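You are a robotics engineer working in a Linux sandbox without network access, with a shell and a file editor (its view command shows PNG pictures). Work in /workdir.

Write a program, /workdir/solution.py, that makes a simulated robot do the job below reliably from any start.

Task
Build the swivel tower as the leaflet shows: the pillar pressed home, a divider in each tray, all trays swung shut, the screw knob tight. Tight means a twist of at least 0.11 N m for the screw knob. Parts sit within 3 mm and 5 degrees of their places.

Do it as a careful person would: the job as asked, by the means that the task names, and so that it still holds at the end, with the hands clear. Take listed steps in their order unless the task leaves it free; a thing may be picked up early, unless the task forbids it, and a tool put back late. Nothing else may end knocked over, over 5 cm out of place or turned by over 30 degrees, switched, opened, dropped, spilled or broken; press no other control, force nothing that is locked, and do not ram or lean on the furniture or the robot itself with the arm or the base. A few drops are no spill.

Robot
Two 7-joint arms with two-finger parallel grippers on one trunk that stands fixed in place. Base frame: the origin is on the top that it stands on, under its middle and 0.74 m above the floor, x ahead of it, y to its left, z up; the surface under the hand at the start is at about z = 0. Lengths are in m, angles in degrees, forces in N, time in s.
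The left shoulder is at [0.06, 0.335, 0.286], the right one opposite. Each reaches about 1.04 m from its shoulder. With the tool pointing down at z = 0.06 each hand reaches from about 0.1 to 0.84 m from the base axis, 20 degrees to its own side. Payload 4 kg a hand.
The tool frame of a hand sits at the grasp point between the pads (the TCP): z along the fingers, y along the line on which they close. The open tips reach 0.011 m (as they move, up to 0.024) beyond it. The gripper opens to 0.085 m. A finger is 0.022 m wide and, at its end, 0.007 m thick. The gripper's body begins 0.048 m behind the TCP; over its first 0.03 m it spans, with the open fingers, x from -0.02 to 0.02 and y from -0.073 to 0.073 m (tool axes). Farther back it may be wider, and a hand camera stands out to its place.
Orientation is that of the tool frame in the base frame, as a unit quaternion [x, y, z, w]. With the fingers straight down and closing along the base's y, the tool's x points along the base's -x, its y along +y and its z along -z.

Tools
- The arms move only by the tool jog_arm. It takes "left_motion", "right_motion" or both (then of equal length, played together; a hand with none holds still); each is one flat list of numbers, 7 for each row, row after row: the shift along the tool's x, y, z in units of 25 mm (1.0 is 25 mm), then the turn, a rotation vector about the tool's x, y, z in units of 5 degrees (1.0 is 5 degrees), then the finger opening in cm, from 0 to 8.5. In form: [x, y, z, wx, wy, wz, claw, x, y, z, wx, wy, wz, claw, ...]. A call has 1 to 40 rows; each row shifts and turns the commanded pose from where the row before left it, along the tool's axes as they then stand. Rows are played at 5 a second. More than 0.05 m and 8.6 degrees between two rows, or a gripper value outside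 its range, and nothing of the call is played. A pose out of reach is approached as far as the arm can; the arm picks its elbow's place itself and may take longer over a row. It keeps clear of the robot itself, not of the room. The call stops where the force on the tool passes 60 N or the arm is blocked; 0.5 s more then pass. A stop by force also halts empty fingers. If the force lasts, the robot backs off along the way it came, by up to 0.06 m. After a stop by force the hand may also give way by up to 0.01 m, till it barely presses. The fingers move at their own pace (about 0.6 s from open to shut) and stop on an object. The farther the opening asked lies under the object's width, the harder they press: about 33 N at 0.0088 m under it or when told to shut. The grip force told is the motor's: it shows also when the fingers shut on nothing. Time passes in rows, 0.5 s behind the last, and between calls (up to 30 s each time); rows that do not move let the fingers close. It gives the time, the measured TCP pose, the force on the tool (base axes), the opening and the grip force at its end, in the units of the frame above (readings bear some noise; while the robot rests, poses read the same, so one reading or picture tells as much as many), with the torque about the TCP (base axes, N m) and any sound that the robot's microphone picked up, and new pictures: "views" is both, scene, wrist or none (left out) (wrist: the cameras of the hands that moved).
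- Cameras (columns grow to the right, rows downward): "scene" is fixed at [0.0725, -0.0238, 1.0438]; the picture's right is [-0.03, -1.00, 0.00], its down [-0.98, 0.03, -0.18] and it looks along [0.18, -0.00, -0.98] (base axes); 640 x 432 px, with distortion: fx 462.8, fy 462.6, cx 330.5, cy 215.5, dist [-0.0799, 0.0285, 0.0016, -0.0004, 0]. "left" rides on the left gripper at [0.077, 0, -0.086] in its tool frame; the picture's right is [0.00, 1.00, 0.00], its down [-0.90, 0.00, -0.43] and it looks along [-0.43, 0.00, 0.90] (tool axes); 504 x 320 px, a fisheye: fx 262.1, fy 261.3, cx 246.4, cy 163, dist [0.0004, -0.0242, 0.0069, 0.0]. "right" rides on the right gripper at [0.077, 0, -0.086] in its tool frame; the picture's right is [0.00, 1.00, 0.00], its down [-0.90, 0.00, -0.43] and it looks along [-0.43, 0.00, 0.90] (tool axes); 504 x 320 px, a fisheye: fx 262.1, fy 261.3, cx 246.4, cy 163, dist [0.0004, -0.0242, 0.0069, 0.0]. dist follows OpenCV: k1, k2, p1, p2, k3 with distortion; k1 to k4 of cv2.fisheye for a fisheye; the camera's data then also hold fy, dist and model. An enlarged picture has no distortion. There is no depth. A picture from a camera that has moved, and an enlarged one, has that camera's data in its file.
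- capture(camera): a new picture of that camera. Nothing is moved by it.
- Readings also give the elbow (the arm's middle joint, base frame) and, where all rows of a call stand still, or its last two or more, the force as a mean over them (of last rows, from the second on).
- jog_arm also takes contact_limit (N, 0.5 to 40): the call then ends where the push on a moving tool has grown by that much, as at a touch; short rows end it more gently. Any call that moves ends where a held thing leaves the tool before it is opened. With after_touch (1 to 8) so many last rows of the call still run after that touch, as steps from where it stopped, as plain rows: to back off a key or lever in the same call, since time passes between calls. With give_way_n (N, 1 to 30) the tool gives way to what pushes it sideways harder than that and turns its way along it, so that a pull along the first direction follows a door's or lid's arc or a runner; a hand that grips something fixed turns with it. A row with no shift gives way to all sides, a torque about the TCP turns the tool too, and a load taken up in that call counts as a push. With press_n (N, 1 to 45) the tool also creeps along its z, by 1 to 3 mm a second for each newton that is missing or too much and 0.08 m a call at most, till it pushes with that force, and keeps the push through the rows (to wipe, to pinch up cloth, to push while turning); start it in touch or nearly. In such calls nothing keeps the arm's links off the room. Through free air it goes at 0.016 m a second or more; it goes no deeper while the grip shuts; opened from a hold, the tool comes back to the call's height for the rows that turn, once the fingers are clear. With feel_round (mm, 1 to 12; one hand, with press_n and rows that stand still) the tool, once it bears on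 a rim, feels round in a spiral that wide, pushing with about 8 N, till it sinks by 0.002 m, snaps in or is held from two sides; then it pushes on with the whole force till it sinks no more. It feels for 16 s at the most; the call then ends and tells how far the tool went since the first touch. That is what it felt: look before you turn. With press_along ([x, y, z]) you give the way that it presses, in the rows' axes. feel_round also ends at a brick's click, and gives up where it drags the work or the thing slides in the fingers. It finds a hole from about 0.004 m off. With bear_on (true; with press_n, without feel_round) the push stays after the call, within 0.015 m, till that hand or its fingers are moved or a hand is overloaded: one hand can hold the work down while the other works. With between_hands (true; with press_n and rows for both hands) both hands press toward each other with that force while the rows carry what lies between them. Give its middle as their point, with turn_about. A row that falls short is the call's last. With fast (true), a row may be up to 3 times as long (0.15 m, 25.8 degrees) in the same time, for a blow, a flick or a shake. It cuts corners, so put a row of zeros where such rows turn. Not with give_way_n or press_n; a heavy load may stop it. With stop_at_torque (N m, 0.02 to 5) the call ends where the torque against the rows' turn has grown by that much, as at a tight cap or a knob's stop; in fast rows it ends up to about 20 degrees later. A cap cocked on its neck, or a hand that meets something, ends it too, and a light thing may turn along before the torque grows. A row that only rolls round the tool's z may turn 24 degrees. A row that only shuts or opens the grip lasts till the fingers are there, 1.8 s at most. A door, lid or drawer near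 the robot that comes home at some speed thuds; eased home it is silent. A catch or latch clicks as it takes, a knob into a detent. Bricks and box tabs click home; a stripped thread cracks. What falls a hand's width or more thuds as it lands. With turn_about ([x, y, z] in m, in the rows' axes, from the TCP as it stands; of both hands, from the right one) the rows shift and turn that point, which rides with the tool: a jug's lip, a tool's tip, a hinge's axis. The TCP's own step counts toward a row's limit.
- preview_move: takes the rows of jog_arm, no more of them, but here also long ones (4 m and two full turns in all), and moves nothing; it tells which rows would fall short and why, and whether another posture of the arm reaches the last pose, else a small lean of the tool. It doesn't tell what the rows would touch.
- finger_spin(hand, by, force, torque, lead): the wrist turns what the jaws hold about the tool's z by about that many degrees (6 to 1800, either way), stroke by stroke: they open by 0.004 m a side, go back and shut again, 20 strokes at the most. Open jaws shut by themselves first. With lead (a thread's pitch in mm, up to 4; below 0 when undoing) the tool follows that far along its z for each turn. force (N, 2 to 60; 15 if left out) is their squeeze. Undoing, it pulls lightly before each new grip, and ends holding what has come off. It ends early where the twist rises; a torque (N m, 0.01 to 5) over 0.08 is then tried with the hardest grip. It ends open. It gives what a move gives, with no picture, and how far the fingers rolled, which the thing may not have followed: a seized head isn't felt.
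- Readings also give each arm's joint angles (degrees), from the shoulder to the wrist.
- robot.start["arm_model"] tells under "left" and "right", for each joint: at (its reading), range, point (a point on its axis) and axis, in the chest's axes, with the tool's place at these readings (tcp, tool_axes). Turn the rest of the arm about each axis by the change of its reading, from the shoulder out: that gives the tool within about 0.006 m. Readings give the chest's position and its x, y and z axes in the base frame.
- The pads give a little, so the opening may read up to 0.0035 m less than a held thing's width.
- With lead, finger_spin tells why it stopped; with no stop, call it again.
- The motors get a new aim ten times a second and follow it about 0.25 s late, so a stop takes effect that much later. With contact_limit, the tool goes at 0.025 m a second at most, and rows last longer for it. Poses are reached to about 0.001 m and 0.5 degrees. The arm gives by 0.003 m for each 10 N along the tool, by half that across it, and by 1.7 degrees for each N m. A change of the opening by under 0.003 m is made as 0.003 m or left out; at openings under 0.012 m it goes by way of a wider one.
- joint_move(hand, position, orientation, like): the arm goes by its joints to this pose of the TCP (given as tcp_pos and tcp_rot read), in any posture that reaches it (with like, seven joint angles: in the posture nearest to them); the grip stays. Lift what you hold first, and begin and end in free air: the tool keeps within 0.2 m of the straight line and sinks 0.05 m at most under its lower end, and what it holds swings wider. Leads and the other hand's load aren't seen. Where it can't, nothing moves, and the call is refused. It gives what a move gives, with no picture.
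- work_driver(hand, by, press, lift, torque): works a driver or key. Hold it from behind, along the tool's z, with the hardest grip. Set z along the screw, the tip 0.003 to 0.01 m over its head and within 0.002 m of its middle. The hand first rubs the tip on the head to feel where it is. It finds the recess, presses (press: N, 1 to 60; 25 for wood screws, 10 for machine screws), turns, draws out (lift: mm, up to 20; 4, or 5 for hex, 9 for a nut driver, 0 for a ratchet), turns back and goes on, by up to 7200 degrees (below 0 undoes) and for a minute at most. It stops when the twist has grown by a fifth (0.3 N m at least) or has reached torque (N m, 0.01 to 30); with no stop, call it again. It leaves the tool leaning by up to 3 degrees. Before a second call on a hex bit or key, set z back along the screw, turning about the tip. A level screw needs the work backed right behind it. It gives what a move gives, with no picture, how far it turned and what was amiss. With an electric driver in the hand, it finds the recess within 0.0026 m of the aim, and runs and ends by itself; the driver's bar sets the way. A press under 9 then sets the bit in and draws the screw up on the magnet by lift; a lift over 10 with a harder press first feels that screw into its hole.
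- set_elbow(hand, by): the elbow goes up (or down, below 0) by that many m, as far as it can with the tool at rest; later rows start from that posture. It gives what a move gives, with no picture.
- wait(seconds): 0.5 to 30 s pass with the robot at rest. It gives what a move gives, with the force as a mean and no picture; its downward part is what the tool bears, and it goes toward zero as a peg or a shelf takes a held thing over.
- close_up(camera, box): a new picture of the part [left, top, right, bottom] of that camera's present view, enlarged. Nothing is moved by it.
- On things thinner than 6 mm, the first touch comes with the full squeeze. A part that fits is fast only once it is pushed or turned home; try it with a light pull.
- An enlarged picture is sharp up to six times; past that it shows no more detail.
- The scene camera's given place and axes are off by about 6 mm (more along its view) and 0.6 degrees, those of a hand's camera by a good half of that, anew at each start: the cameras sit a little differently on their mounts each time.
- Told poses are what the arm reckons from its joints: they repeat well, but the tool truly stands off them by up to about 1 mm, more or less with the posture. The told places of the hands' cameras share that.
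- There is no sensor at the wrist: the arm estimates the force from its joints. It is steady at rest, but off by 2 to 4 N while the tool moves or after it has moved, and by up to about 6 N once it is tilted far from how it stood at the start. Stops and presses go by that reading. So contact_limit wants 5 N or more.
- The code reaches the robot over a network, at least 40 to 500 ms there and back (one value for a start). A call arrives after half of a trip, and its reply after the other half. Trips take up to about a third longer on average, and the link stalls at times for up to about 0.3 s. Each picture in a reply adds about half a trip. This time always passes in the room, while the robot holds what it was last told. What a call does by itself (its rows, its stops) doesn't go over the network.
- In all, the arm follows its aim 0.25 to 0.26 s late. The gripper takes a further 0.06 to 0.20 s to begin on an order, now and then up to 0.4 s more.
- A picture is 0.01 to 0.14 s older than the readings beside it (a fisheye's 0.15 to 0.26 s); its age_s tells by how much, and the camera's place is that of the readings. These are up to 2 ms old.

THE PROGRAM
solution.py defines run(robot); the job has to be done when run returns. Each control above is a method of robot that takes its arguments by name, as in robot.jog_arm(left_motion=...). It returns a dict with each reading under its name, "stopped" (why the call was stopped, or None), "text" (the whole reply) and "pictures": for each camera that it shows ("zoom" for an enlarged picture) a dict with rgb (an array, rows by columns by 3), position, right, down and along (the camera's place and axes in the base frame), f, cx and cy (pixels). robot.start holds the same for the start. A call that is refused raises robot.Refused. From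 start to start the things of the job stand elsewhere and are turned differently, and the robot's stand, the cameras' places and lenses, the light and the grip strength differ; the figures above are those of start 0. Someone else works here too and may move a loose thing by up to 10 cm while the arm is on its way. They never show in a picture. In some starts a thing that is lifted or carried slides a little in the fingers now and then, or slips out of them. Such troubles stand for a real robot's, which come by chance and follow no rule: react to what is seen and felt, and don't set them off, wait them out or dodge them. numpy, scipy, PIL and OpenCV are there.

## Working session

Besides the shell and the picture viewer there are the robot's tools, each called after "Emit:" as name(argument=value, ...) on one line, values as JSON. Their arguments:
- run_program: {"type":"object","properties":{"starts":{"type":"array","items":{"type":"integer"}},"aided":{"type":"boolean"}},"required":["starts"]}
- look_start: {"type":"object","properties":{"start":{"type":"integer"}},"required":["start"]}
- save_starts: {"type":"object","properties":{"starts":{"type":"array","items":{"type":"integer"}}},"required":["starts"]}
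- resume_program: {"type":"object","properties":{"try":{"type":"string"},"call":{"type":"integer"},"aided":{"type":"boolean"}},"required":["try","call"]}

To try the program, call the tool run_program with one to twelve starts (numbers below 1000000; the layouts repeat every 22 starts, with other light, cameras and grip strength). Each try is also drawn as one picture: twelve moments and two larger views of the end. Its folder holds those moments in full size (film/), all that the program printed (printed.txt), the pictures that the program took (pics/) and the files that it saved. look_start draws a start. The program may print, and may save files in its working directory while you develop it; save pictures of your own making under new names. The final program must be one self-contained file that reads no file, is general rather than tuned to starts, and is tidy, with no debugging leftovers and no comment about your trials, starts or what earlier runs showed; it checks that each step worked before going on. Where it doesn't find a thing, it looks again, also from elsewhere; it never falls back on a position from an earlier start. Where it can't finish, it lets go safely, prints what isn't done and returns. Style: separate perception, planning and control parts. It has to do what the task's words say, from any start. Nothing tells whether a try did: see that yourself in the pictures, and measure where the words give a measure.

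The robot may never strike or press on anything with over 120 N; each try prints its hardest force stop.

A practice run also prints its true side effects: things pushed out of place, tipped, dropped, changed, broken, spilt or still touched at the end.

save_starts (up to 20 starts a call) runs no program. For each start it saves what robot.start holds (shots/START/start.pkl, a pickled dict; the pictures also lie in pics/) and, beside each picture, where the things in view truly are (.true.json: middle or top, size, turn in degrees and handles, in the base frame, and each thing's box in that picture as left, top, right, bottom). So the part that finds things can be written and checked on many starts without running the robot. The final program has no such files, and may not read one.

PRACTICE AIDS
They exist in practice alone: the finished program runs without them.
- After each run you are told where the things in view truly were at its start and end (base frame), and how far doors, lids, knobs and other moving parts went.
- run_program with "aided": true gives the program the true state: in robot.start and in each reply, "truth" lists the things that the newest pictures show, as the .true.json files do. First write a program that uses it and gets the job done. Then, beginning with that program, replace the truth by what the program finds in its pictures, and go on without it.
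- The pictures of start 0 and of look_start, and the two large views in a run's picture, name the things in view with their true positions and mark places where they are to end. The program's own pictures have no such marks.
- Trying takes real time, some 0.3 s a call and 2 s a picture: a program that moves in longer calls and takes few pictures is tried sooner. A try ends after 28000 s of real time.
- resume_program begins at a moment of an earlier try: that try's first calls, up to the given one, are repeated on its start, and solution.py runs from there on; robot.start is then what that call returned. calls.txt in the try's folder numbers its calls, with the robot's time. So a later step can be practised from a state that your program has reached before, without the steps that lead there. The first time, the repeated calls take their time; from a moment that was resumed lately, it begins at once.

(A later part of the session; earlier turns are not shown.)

View /workdir/dev/v.png

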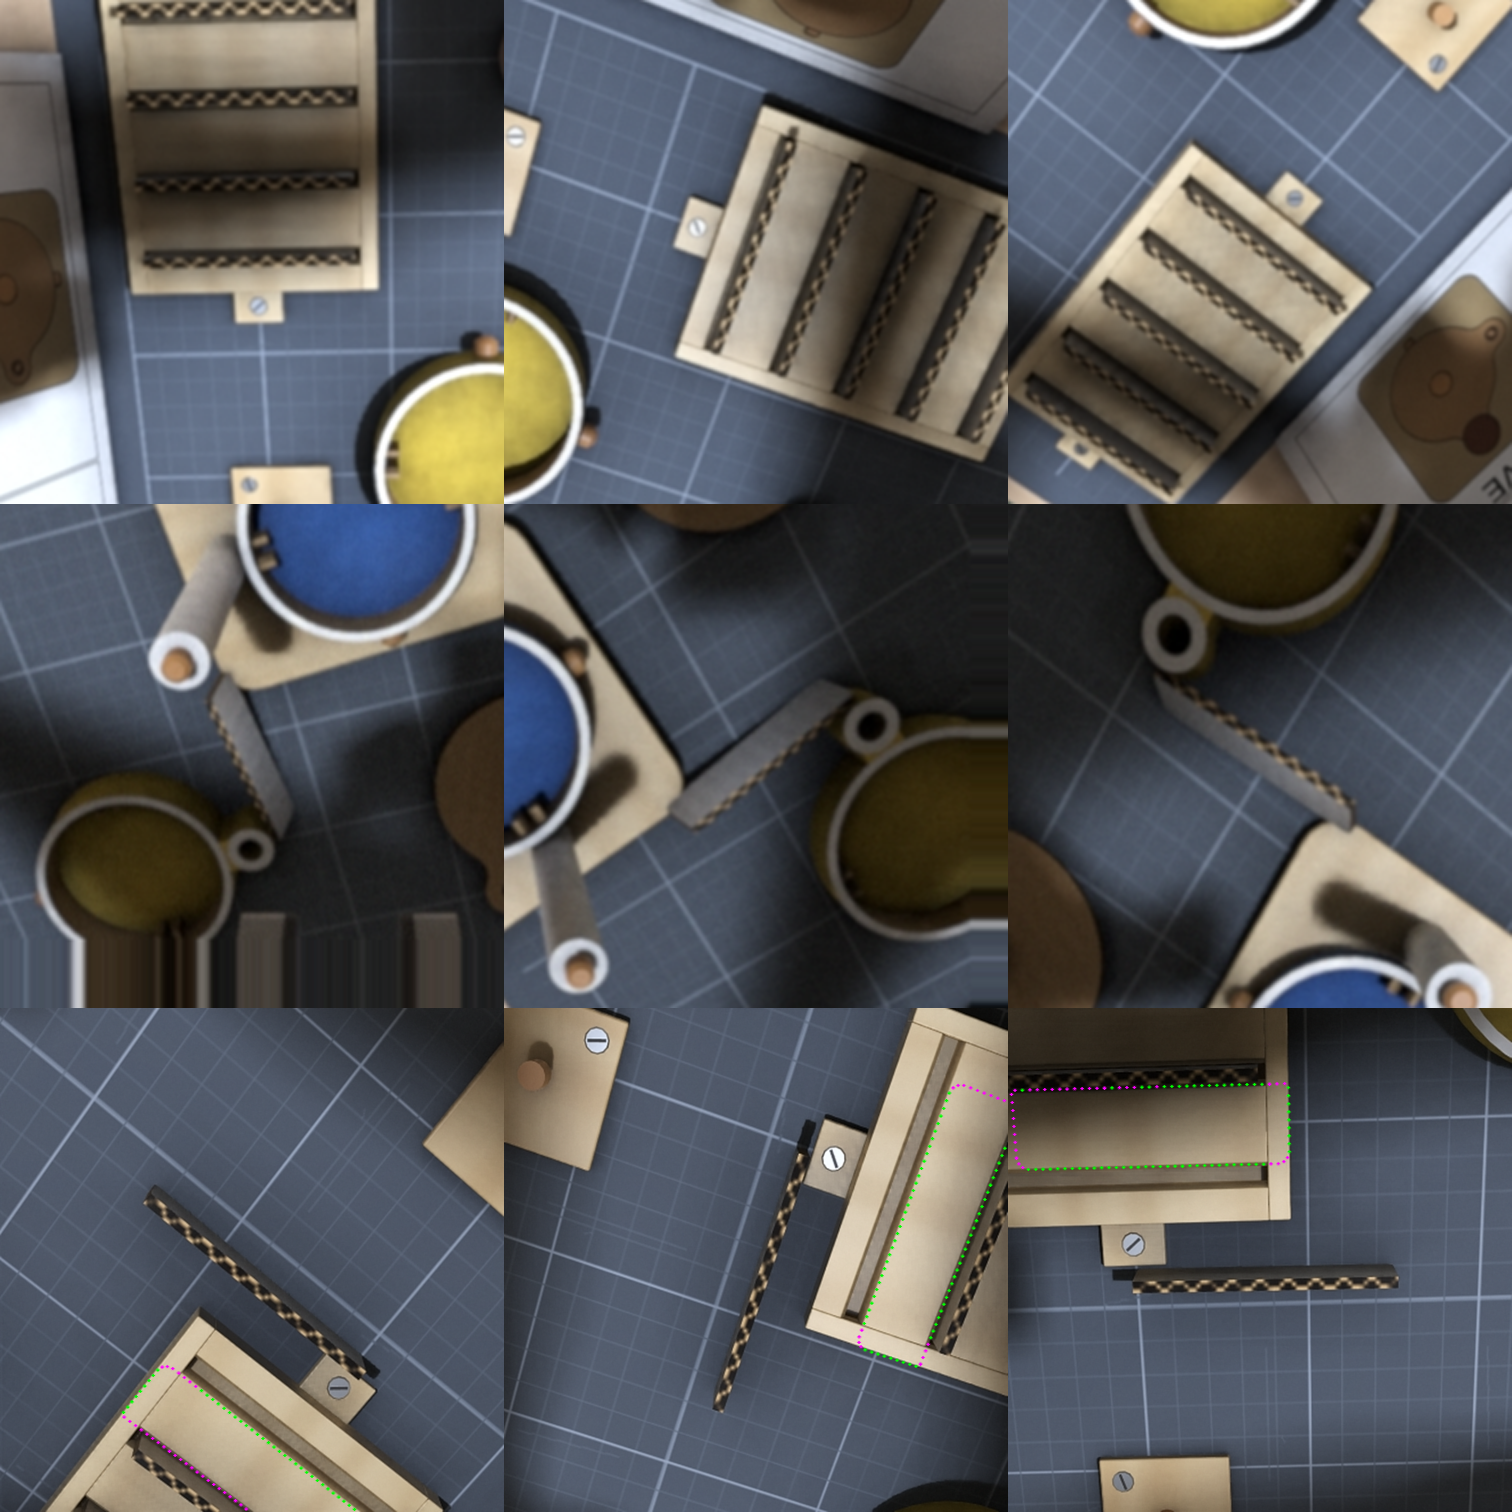

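```bash
cd /workdir; cat build.sh; wc -l src/*; cat src/00_head* src/10_geometry* src/20_shapes*
```

```text
#!/bin/bash
# build.sh [dev-file ...]: concatenates src/*.py (+ dev extras) into solution.py
cd /workdir; cat src/*.py "$@" > solution.py; cat src/*.py > dev/core.py
    26 src/00_head.py
   157 src/10_geometry.py
   283 src/20_shapes.py
   865 src/30_perception.py
   730 src/40_planning.py
   169 src/50_control.py
   662 src/60_job.py
  2892 total
"""Builds the swivel tower: pillar, five trays with a divider each, lid and screw knob.

The file has five parts: geometry, the shapes of the parts and of the hand, perception
(outlines fitted to pictures), planning (grips and arm routes), control (the robot's calls),
and then the job that ties them together.  Lengths are in metres and angles in degrees.
"""
import colorsys
import contextlib
import functools
import itertools
from dataclasses import dataclass, field, replace

import cv2
import numpy as np
from scipy.spatial.distance import cdist
from scipy.spatial.transform import Rotation

MM = 0.001


class Trouble(Exception):
    """A step did not work; the message says how."""


class Defeat(Exception):
    """The job cannot be finished; the message says why."""


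# ======================================================================================
# Geometry
# ======================================================================================

inv = np.linalg.inv
norm = np.linalg.norm


def shift(x=0.0, y=0.0, z=0.0):
    pose = np.eye(4)
    pose[:3, 3] = x, y, z
    return pose


def turn(vector):
    """The pose of a rotation vector given in radians."""
    pose = np.eye(4)
    pose[:3, :3] = cv2.Rodrigues(np.array(vector, float))[0]
    return pose


def turn_x(angle):
    return turn([np.radians(angle), 0, 0])


def turn_y(angle):
    return turn([0, np.radians(angle), 0])


def turn_z(angle):
    return turn([0, 0, np.radians(angle)])


def rotation_vector(pose):
    return Rotation.from_matrix(pose[:3, :3]).as_rotvec()


def nudge(step):
    """The pose of a small step: three shifts and a rotation vector."""
    return shift(*step[:3]) @ turn(step[3:])


def step_between(start, end):
    change = inv(start) @ end
    return np.r_[change[:3, 3], rotation_vector(change)]


def place(pose, points):
    return np.asarray(points, float) @ pose[:3, :3].T + pose[:3, 3]


def yaw_of(pose):
    return np.degrees(np.arctan2(pose[1, 0], pose[0, 0]))


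def tilt_of(pose):
    return np.degrees(np.arccos(np.clip(pose[2, 2], -1, 1)))


def wrap(angle):
    return (angle + 180) % 360 - 180


def apart(a, b):
    """The level distance between two poses."""
    return norm(a[:2, 3] - b[:2, 3])


def levelled(pose, height=0.0):
    """The pose without its tilt, at a given height."""
    return shift(*pose[:2, 3], height) @ turn_z(yaw_of(pose))


def unit(vectors):
    return vectors / (norm(vectors, axis=-1, keepdims=True) + 1e-12)


DOWN = turn_y(180)


@dataclass
class Solid:
    """A box, or a cylinder or tube along its own z, round the origin of `pose`."""
    pose: np.ndarray
    half: np.ndarray
    round: bool = False
    bore: float = 0.0

    def moved(self, pose):
        return Solid(pose @ self.pose, self.half, self.round, self.bore)

    def local(self, points):
        return (points - self.pose[:3, 3]) @ self.pose[:3, :3]

    def distance(self, points):
        """Signed distances of points from the surface."""
        p = self.local(points)
        out = abs(p) - self.half
        if self.round:
            radius = np.hypot(p[..., 0], p[..., 1])
            aside = np.maximum(radius - self.half[0], self.bore - radius if self.bore else -1)
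            out = np.stack([aside, out[..., 2]], -1)
        return norm(np.maximum(out, 0), axis=-1) + np.minimum(out.max(-1), 0)

    def hides(self, eye, points, depth=1.5 * MM):
        """Whether the sight line to each point runs through more than `depth` of the solid."""
        start = self.local(eye)
        ray = self.local(points) - start + 1e-12
        low, high = (-self.half - start) / ray, (self.half - start) / ray
        enter = np.maximum(np.minimum(low, high).max(-1), 0)
        leave = np.minimum(np.maximum(low, high).min(-1), 1)

        def within(radius):
            a, b = (ray[..., :2] ** 2).sum(-1), ray[..., :2] @ start[:2]
            root = np.sqrt(np.maximum(b * b - a * (start[:2] @ start[:2] - radius ** 2), 0))
            return np.clip((root - b) / a, enter, leave) - np.clip((-root - b) / a, enter, leave)

        share = within(self.half[0]) if self.round else leave - enter
        if self.bore:
            share -= within(self.bore)
        return share * norm(ray, axis=-1) > depth

    def surface(self, spacing):
        """Points spread over the surface."""
        ticks = [np.linspace(-1, 1, int(np.ceil(2 * h / spacing)) + 1) for h in self.half]
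        grid = np.stack(np.meshgrid(*ticks), -1).reshape(-1, 3)
        grid = grid[abs(grid).max(1) == 1]
        if self.round:
            grid[:, :2] = unit(grid[:, :2]) * abs(grid[:, :2]).max(1, keepdims=True)
        return place(self.pose, grid * self.half)


def box(x, y, z):
    """A box from its three spans in millimetres."""
    spans = np.array([x, y, z], float) * MM
    return Solid(shift(*spans.mean(1)), abs(spans[:, 1] - spans[:, 0]) / 2)


def cylinder(radius, z, at=(0, 0), bore=0):
    """An upright cylinder or tube, in millimetres."""
    half = np.array([radius, radius, abs(z[1] - z[0]) / 2]) * MM
    return Solid(shift(at[0] * MM, at[1] * MM, np.mean(z) * MM), half, True, bore * MM)


def bar(start, end, width, thickness):
    """A box between two (y, z) points that is `width` wide along x, in millimetres."""
    start, end = np.array(start, float), np.array(end, float)
    angle = np.degrees(np.arctan2(*(end - start)[::-1]))
    half = np.array([width, norm(end - start), thickness]) / 2 * MM
    return Solid(shift(0, *(start + end) / 2 * MM) @ turn_x(angle), half)


def clearance(points, solids):
    """The least distance between points and solids."""
    return min((solid.distance(points).min() for solid in solids), default=1.0)


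# ======================================================================================
# Shapes of the parts and of the hand (in millimetres)
#
# Foot, trays, dividers and lid share one frame: the origin is under the middle of a tray,
# y points to the rod and -x to the pillar.
# ======================================================================================

ROD_AT, PEG_AT = (0, 52), (-49.5, 0)
ROD, PEG = shift(0, ROD_AT[1] * MM), shift(PEG_AT[0] * MM)
FOOT_TOP, TRAY_HEIGHT, TRAY_FLOOR = 15 * MM, 24 * MM, 3 * MM
ROD_SHOULDER, STUD_TOP, PEG_TOP = 140 * MM, 152 * MM, 29 * MM
STAND_TOP, SLOT_FLOOR, SLOT_PITCH = 4 * MM, 8 * MM, 26 * MM
LID_SEAT, THREAD_START, THREAD_END, THREAD_PITCH = 135.5 * MM, 149.3 * MM, 143.3 * MM, MM
TRAY_HUES = {"blue tray": 220, "green tray": 135, "yellow tray": 47, "orange tray": 23,
             "red tray": 1}


def swung(angle, height=0.0):
    """The pose in the tower of a tray that is swung open by an angle."""
    return shift(z=height) @ ROD @ turn_z(angle) @ inv(ROD)


def arc(radius, z, at=(0, 0), span=(0, 360), white=0, spacing=4):
    """Edge samples (point, direction, white) along a level circle.

    `white` is 1 where the inner side is the whiter one, -1 for the outer side, 0 if unknown.
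    """
    length = np.radians(span[1] - span[0])
    count = max(int(np.ceil(length * radius / spacing)), int(np.ceil(length * 2.5)))
    angle = np.radians(span[0]) + (np.arange(count) + 0.5) * length / count
    c, s, one = np.cos(angle), np.sin(angle), np.ones(count)
    points = np.stack([at[0] + radius * c, at[1] + radius * s, z * one], 1) * MM
    return np.c_[points, -s, c, 0 * one, white * one]


def line(start, end, white=0, spacing=4):
    """Edge samples along a line; `white` is 1 where its left side is the whiter one."""
    start, end = np.array(start, float), np.array(end, float)
    count = int(np.ceil(norm(end - start) / spacing))
    points = start + ((np.arange(count) + 0.5) / count)[:, None] * (end - start)
    return np.c_[points * MM, np.tile(np.r_[unit(end - start), white], (count, 1))]


def polygon(corners, white=0, spacing=4):
    return np.vstack([line(*ends, white, spacing) for ends in zip(corners, corners[1:])])


def rectangle(width, length, z, at=(0, 0), corner=0, white=0):
    """Edge samples round a level rectangle with rounded corners."""
    x, y = width / 2 - corner, length / 2 - corner
    centres = np.array([(x, y), (-x, y), (-x, -y), (x, -y)]) + at
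    edges = []
    for k, out in enumerate(np.array([(0, 1), (-1, 0), (0, -1), (1, 0)]) * corner):
        edges.append(line([*centres[k] + out, z], [*centres[(k + 1) % 4] + out, z], white))
        if corner:
            edges.append(arc(corner, z, centres[k], (90 * k, 90 * k + 90), white))
    return np.vstack(edges)


@dataclass
class Post:
    """A bare upright cylinder, which shows as two lines."""
    radius: float
    span: tuple
    at: tuple = (0, 0)
    spacing: float = 4

    def samples(self, eye):
        toward = eye[:2] / MM - self.at
        lean = np.arccos(self.radius / max(norm(toward), self.radius))
        angles = np.arctan2(toward[1], toward[0]) + np.array([lean, -lean])
        sides = np.array(self.at) + self.radius * np.c_[np.cos(angles), np.sin(angles)]
        return np.vstack([line([*side, self.span[0]], [*side, self.span[1]], 0, self.spacing)
                          for side in sides])


@dataclass
class Cap:
    """A short upright cylinder with rounded edges, which shows as one closed curve."""
    radius: float
    span: tuple
    rounding: float

    def samples(self, eye):
        ring = arc(self.radius - self.rounding, np.mean(self.span), spacing=1.5)
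        points, out = ring[:, :3], unit(ring[:, :3] * [1, 1, 0])
        sight = unit(eye - points)
        normal = unit(out * sight[:, 2:] - np.outer((out * sight).sum(1), [0, 0, 1]))
        normal *= np.sign(sight[:, 2:])
        rise = np.sign(normal[:, 2]) * (np.ptp(self.span) / 2 - self.rounding)
        points = points + (np.outer(rise, [0, 0, 1]) + normal * self.rounding) * MM
        return np.c_[points, np.cross(sight, normal), ring[:, 6]]


class Dome(Cap):
    """The upper edge of a cap alone."""

    def samples(self, eye):
        samples = super().samples(eye)
        return samples[samples[:, 2] > np.mean(self.span) * MM]


@dataclass(eq=False)
class Shape:
    """What a part looks like and the room that it takes."""
    edges: list                                  # sharp edges, as arrays of samples
    solids: list
    curved: list = field(default_factory=list)   # posts, caps and pieces

    def samples(self, eye):
        """All edge samples as seen from `eye`, a point in the shape's frame."""
        return np.vstack([*self.edges, *(surface.samples(eye) for surface in self.curved)])

    def marks(self):
        """The shape less its first outline, the round middle that matches at any turn."""
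        return Shape(self.edges[1:], self.solids, self.curved)

    def skin(self):
        """A few points that span the shape."""
        return np.vstack([solid.surface(0.025) for solid in self.solids])

    def middle(self):
        skin = self.skin()
        return shift(*(skin.min(0) + skin.max(0)) / 2)

    def extended(self, edges=(), curved=()):
        return Shape([*self.edges, *edges], self.solids, [*self.curved, *curved])


@dataclass
class Piece:
    """The outline of a shape that sits at a pose within another shape."""
    shape: Shape
    pose: np.ndarray

    def samples(self, eye):
        samples = self.shape.samples(place(inv(self.pose), eye))
        return np.c_[place(self.pose, samples[:, :3]), samples[:, 3:6] @ self.pose[:3, :3].T,
                     samples[:, 6]]


FOOT_MIDDLE = (-6.5, 8.5)
FOOT_OUTLINE = rectangle(124, 126, 15, FOOT_MIDDLE, corner=14.5)
FOOT = Shape(
    [FOOT_OUTLINE, arc(2, 152, ROD_AT, spacing=1.5), arc(3.2, 29, PEG_AT, spacing=2)],
    [box((-68.5, 55.5), (-54.5, 71.5), (0, 15)), cylinder(5, (15, 140), ROD_AT),
     cylinder(3, (140, 151), ROD_AT), cylinder(4, (15, 28), PEG_AT)],
    [Post(5, (18, 137), ROD_AT), Post(3, (142, 150), ROD_AT), Post(4.3, (16, 26), PEG_AT)])

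TRAY_RIM = np.vstack([arc(41, 24, span=(105, 435), white=1), arc(37.8, 24, white=-1)])
TRAY_SLEEVE = np.vstack([arc(9.55, 24, ROD_AT, (-50, 230), white=1, spacing=2),
                         arc(5.4, 24, ROD_AT, white=-1, spacing=2)])
HANDLE = Piece(Shape([arc(4.6, 43, spacing=1.5), arc(4.6, 46.7, spacing=1.5)], [],
                     [Post(4.6, (43.3, 46.4), spacing=0.8)]), shift(z=12 * MM) @ turn_x(90))
RIM = Shape([TRAY_RIM], [])
TRAY = Shape([TRAY_RIM, TRAY_SLEEVE],
             [cylinder(41, (0, 24), bore=37.7), cylinder(41, (0, 3)),
              cylinder(9.5, (0, 24), ROD_AT), cylinder(4.5, (41, 48.5)).moved(HANDLE.pose)],
             [HANDLE])


CREST_AT, CREST_PITCH, CREST_COUNT = 0.94, 3.885, 19    # the middle crest of a divider's flute


def flute(x):
    """How far the wave of corrugated card lies from the middle of a divider's top edge."""
    return -1.2 * np.cos(np.pi * (x - CREST_AT) / CREST_PITCH)


DIVIDER = Shape([rectangle(74, 3, 20)], [box((-37, 37), (-1.5, 1.5), (0, 20))])

SLOT_LINES = np.vstack([line((-37, y, 28), (37, y, 28)) for y in range(-52, 53, 26)])
RACK = Shape([rectangle(90, 128, 14)], [box((-45, 45), (-64, 64), (0, 14))])

STAND_OUTLINE = rectangle(40, 40, 4)
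STAND = Shape([STAND_OUTLINE], [box((-20, 20), (-20, 20), (0, 4)), cylinder(4, (4, 18))])

PILLAR = Shape(
    [arc(8, 120.5, spacing=2), arc(2.6, 129, spacing=2), arc(8, 0.3, spacing=1.5)],
    [cylinder(8, (0, 120.5)), cylinder(4, (120.5, 128))],
    [Post(8, (2, 119)), Post(4, (121, 126))])


def lid_ears(z):
    return [arc(12.5, z, ROD_AT, (-5, 185), spacing=2), arc(5.4, z, ROD_AT, spacing=2),
            arc(11, z, PEG_AT, (85, 275), spacing=2), arc(4.6, z, PEG_AT, spacing=2)]


LID_DISC = np.vstack([arc(42, 7, span=(112, 157)), arc(42, 7, span=(203, 428))])
LID = Shape([LID_DISC, *lid_ears(7), arc(8.6, 24)],
            [cylinder(42, (0, 7)), cylinder(12.5, (3, 7), ROD_AT), cylinder(11, (3, 7), PEG_AT),
             cylinder(8.5, (7, 24))])

KNOB = Shape([], [cylinder(13, (10, 19)), cylinder(9, (0, 21))], [Cap(14, (6.5, 21), 3)])


@dataclass
class Looks:
    """How a part looks from any side."""
    shape: Shape
    patches: np.ndarray    # samples just under the surfaces that have the part's colour
    spin: float            # the least turn about its z that leaves it the same
    twins: tuple = ()      # other poses in which it looks nearly the same
    voids: tuple = ()      # samples of where its straight edges must have ended


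class Face:
    """The outline of that white face of a divider which is turned toward the eye."""

    def samples(self, eye):
        side = np.copysign(1, eye[1])
        corners = (37, 20), (-37, 20), (-37, 2), (-35, 0), (35, 0), (37, 2), (37, 20)
        return polygon([(x, 1.5 * side, z) for x, z in corners], -side, 2)


LOOKS = {
    PILLAR: Looks(PILLAR.extended([arc(4, 120.5, spacing=2)]),
                  np.vstack([*(arc(7.7, z) for z in range(20, 101, 20)), arc(6, 0.2), arc(6, 120.3)]), 0,
                  [shift(z=120.5 * MM) @ turn_x(180)]),
    TRAY: Looks(TRAY.extended([arc(41, 0, span=(105, 435)), arc(5.4, 0, ROD_AT, spacing=2),
                               arc(9.5, 0, ROD_AT, (-50, 230), spacing=2)],
                              [Post(41, (0, 24)), Post(9.5, (0, 24), ROD_AT)]),
                np.vstack([arc(18, 2.7, spacing=1), arc(18, 0.3, spacing=1), arc(40.7, 12)]), 360,
                [turn_z(angle) for angle in range(20, 360, 20)]),
    DIVIDER: Looks(Shape([], DIVIDER.solids, [Face()]),
                   np.vstack([line((-30, y, 10), (30, y, 10)) for y in (1.1, -1.1)]), 180,
                   [shift(z=20 * MM) @ turn_y(180)],
                   [line((42 * end, 0, z), (54 * end, 0, z)) for end in (1, -1) for z in (0, 20)]),
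    LID: Looks(LID.extended([arc(42, 0), *lid_ears(3)], [Post(8.5, (8, 23))]),
               np.vstack([arc(26, 6.8), arc(26, 0.2)]), 360),
    KNOB: Looks(Shape([arc(9, 0, spacing=1.5), arc(14, 8, spacing=1.5)],
                      [cylinder(13.5, (8, 19.5)), cylinder(11.3, (5.8, 21)), cylinder(9, (0, 6))],
                      [Dome(14, (8, 21), 3), Post(14, (8.5, 17.5), spacing=1.5),
                       Post(9, (0.5, 3.5), spacing=1.5)]),
                np.vstack([arc(13.2, 14), arc(9, 20.8), arc(7, 0.2)]), 0,
                [shift(z=10.5 * MM) @ turn_z(yaw) @ turn_y(tilt) @ shift(z=-10.5 * MM)
                 for tilt, count in ((45, 8), (90, 12), (135, 8), (180, 1))
                 for yaw in np.arange(count) * 360 / count])}


def finger_reach(gap):
    """How far the finger tips stand beyond the TCP at an opening."""
    return (np.sqrt(57.15 ** 2 - (gap / MM / 2 - 5.5) ** 2) - 33.2) * MM


def pad_outline(gap):
    """The edges of both pads that the hand's camera sees, in the tool frame."""
    tip, edges = finger_reach(gap) / MM - 0.4, []
    for inner, outer in np.outer((1, -1), gap / MM / 2 + np.array([0, 8.3])):
        corners = [(-10.1, inner, tip - 35.1), (-10.1, inner, tip), (9.3, inner, tip),
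                   (9.3, outer, tip), (9.3, outer, tip - 35.1), (9.3, inner, tip - 35.1)]
        edges.append(polygon(corners, spacing=1.5))
    return Shape(edges, [])


def finger_solids(gap):
    """The parts of both fingers that go down round a thing, in the tool frame."""
    inner, tip = gap / MM / 2, finger_reach(gap) / MM
    return [box((-11, 11), (side * inner, side * (inner + thickness)), span)
            for side in (1, -1)
            for thickness, span in ((6.5, (tip - 7, tip)), (12.5, (tip - 44, tip - 7)))]


def hand_solids(gap):
    """The gripper behind its fingers, with the camera and the wrist, in the tool frame."""
    inner, tip = gap / MM / 2, finger_reach(gap) / MM
    knuckle = 57 + 10 * gap / 0.085
    solids = [box((-30, 30), (-42, 42), (-105, -68)), cylinder(40, (-290, -105)),
              box((-57, -31), (-17, 17), (-125, -87)), box((62, 100), (-14, 14), (-120, -93)),
              box((30, 82), (-48, 48), (-176, -140))]
    for side in (1, -1):
        joint = (side * (inner + 8), tip - 44)
        solids += [bar(joint, (side * 13, -78), 39, 12),
                   bar((side * (inner + 14), tip - 40), (side * knuckle, -62), 27, 14),
                   bar((side * (knuckle + 4), -58), (side * 32, -92), 27, 16)]
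    return solids


def hand_at(pose, gap):
    """The solids of a whole hand."""
    return [solid.moved(pose) for solid in hand_solids(gap) + finger_solids(gap)]
```

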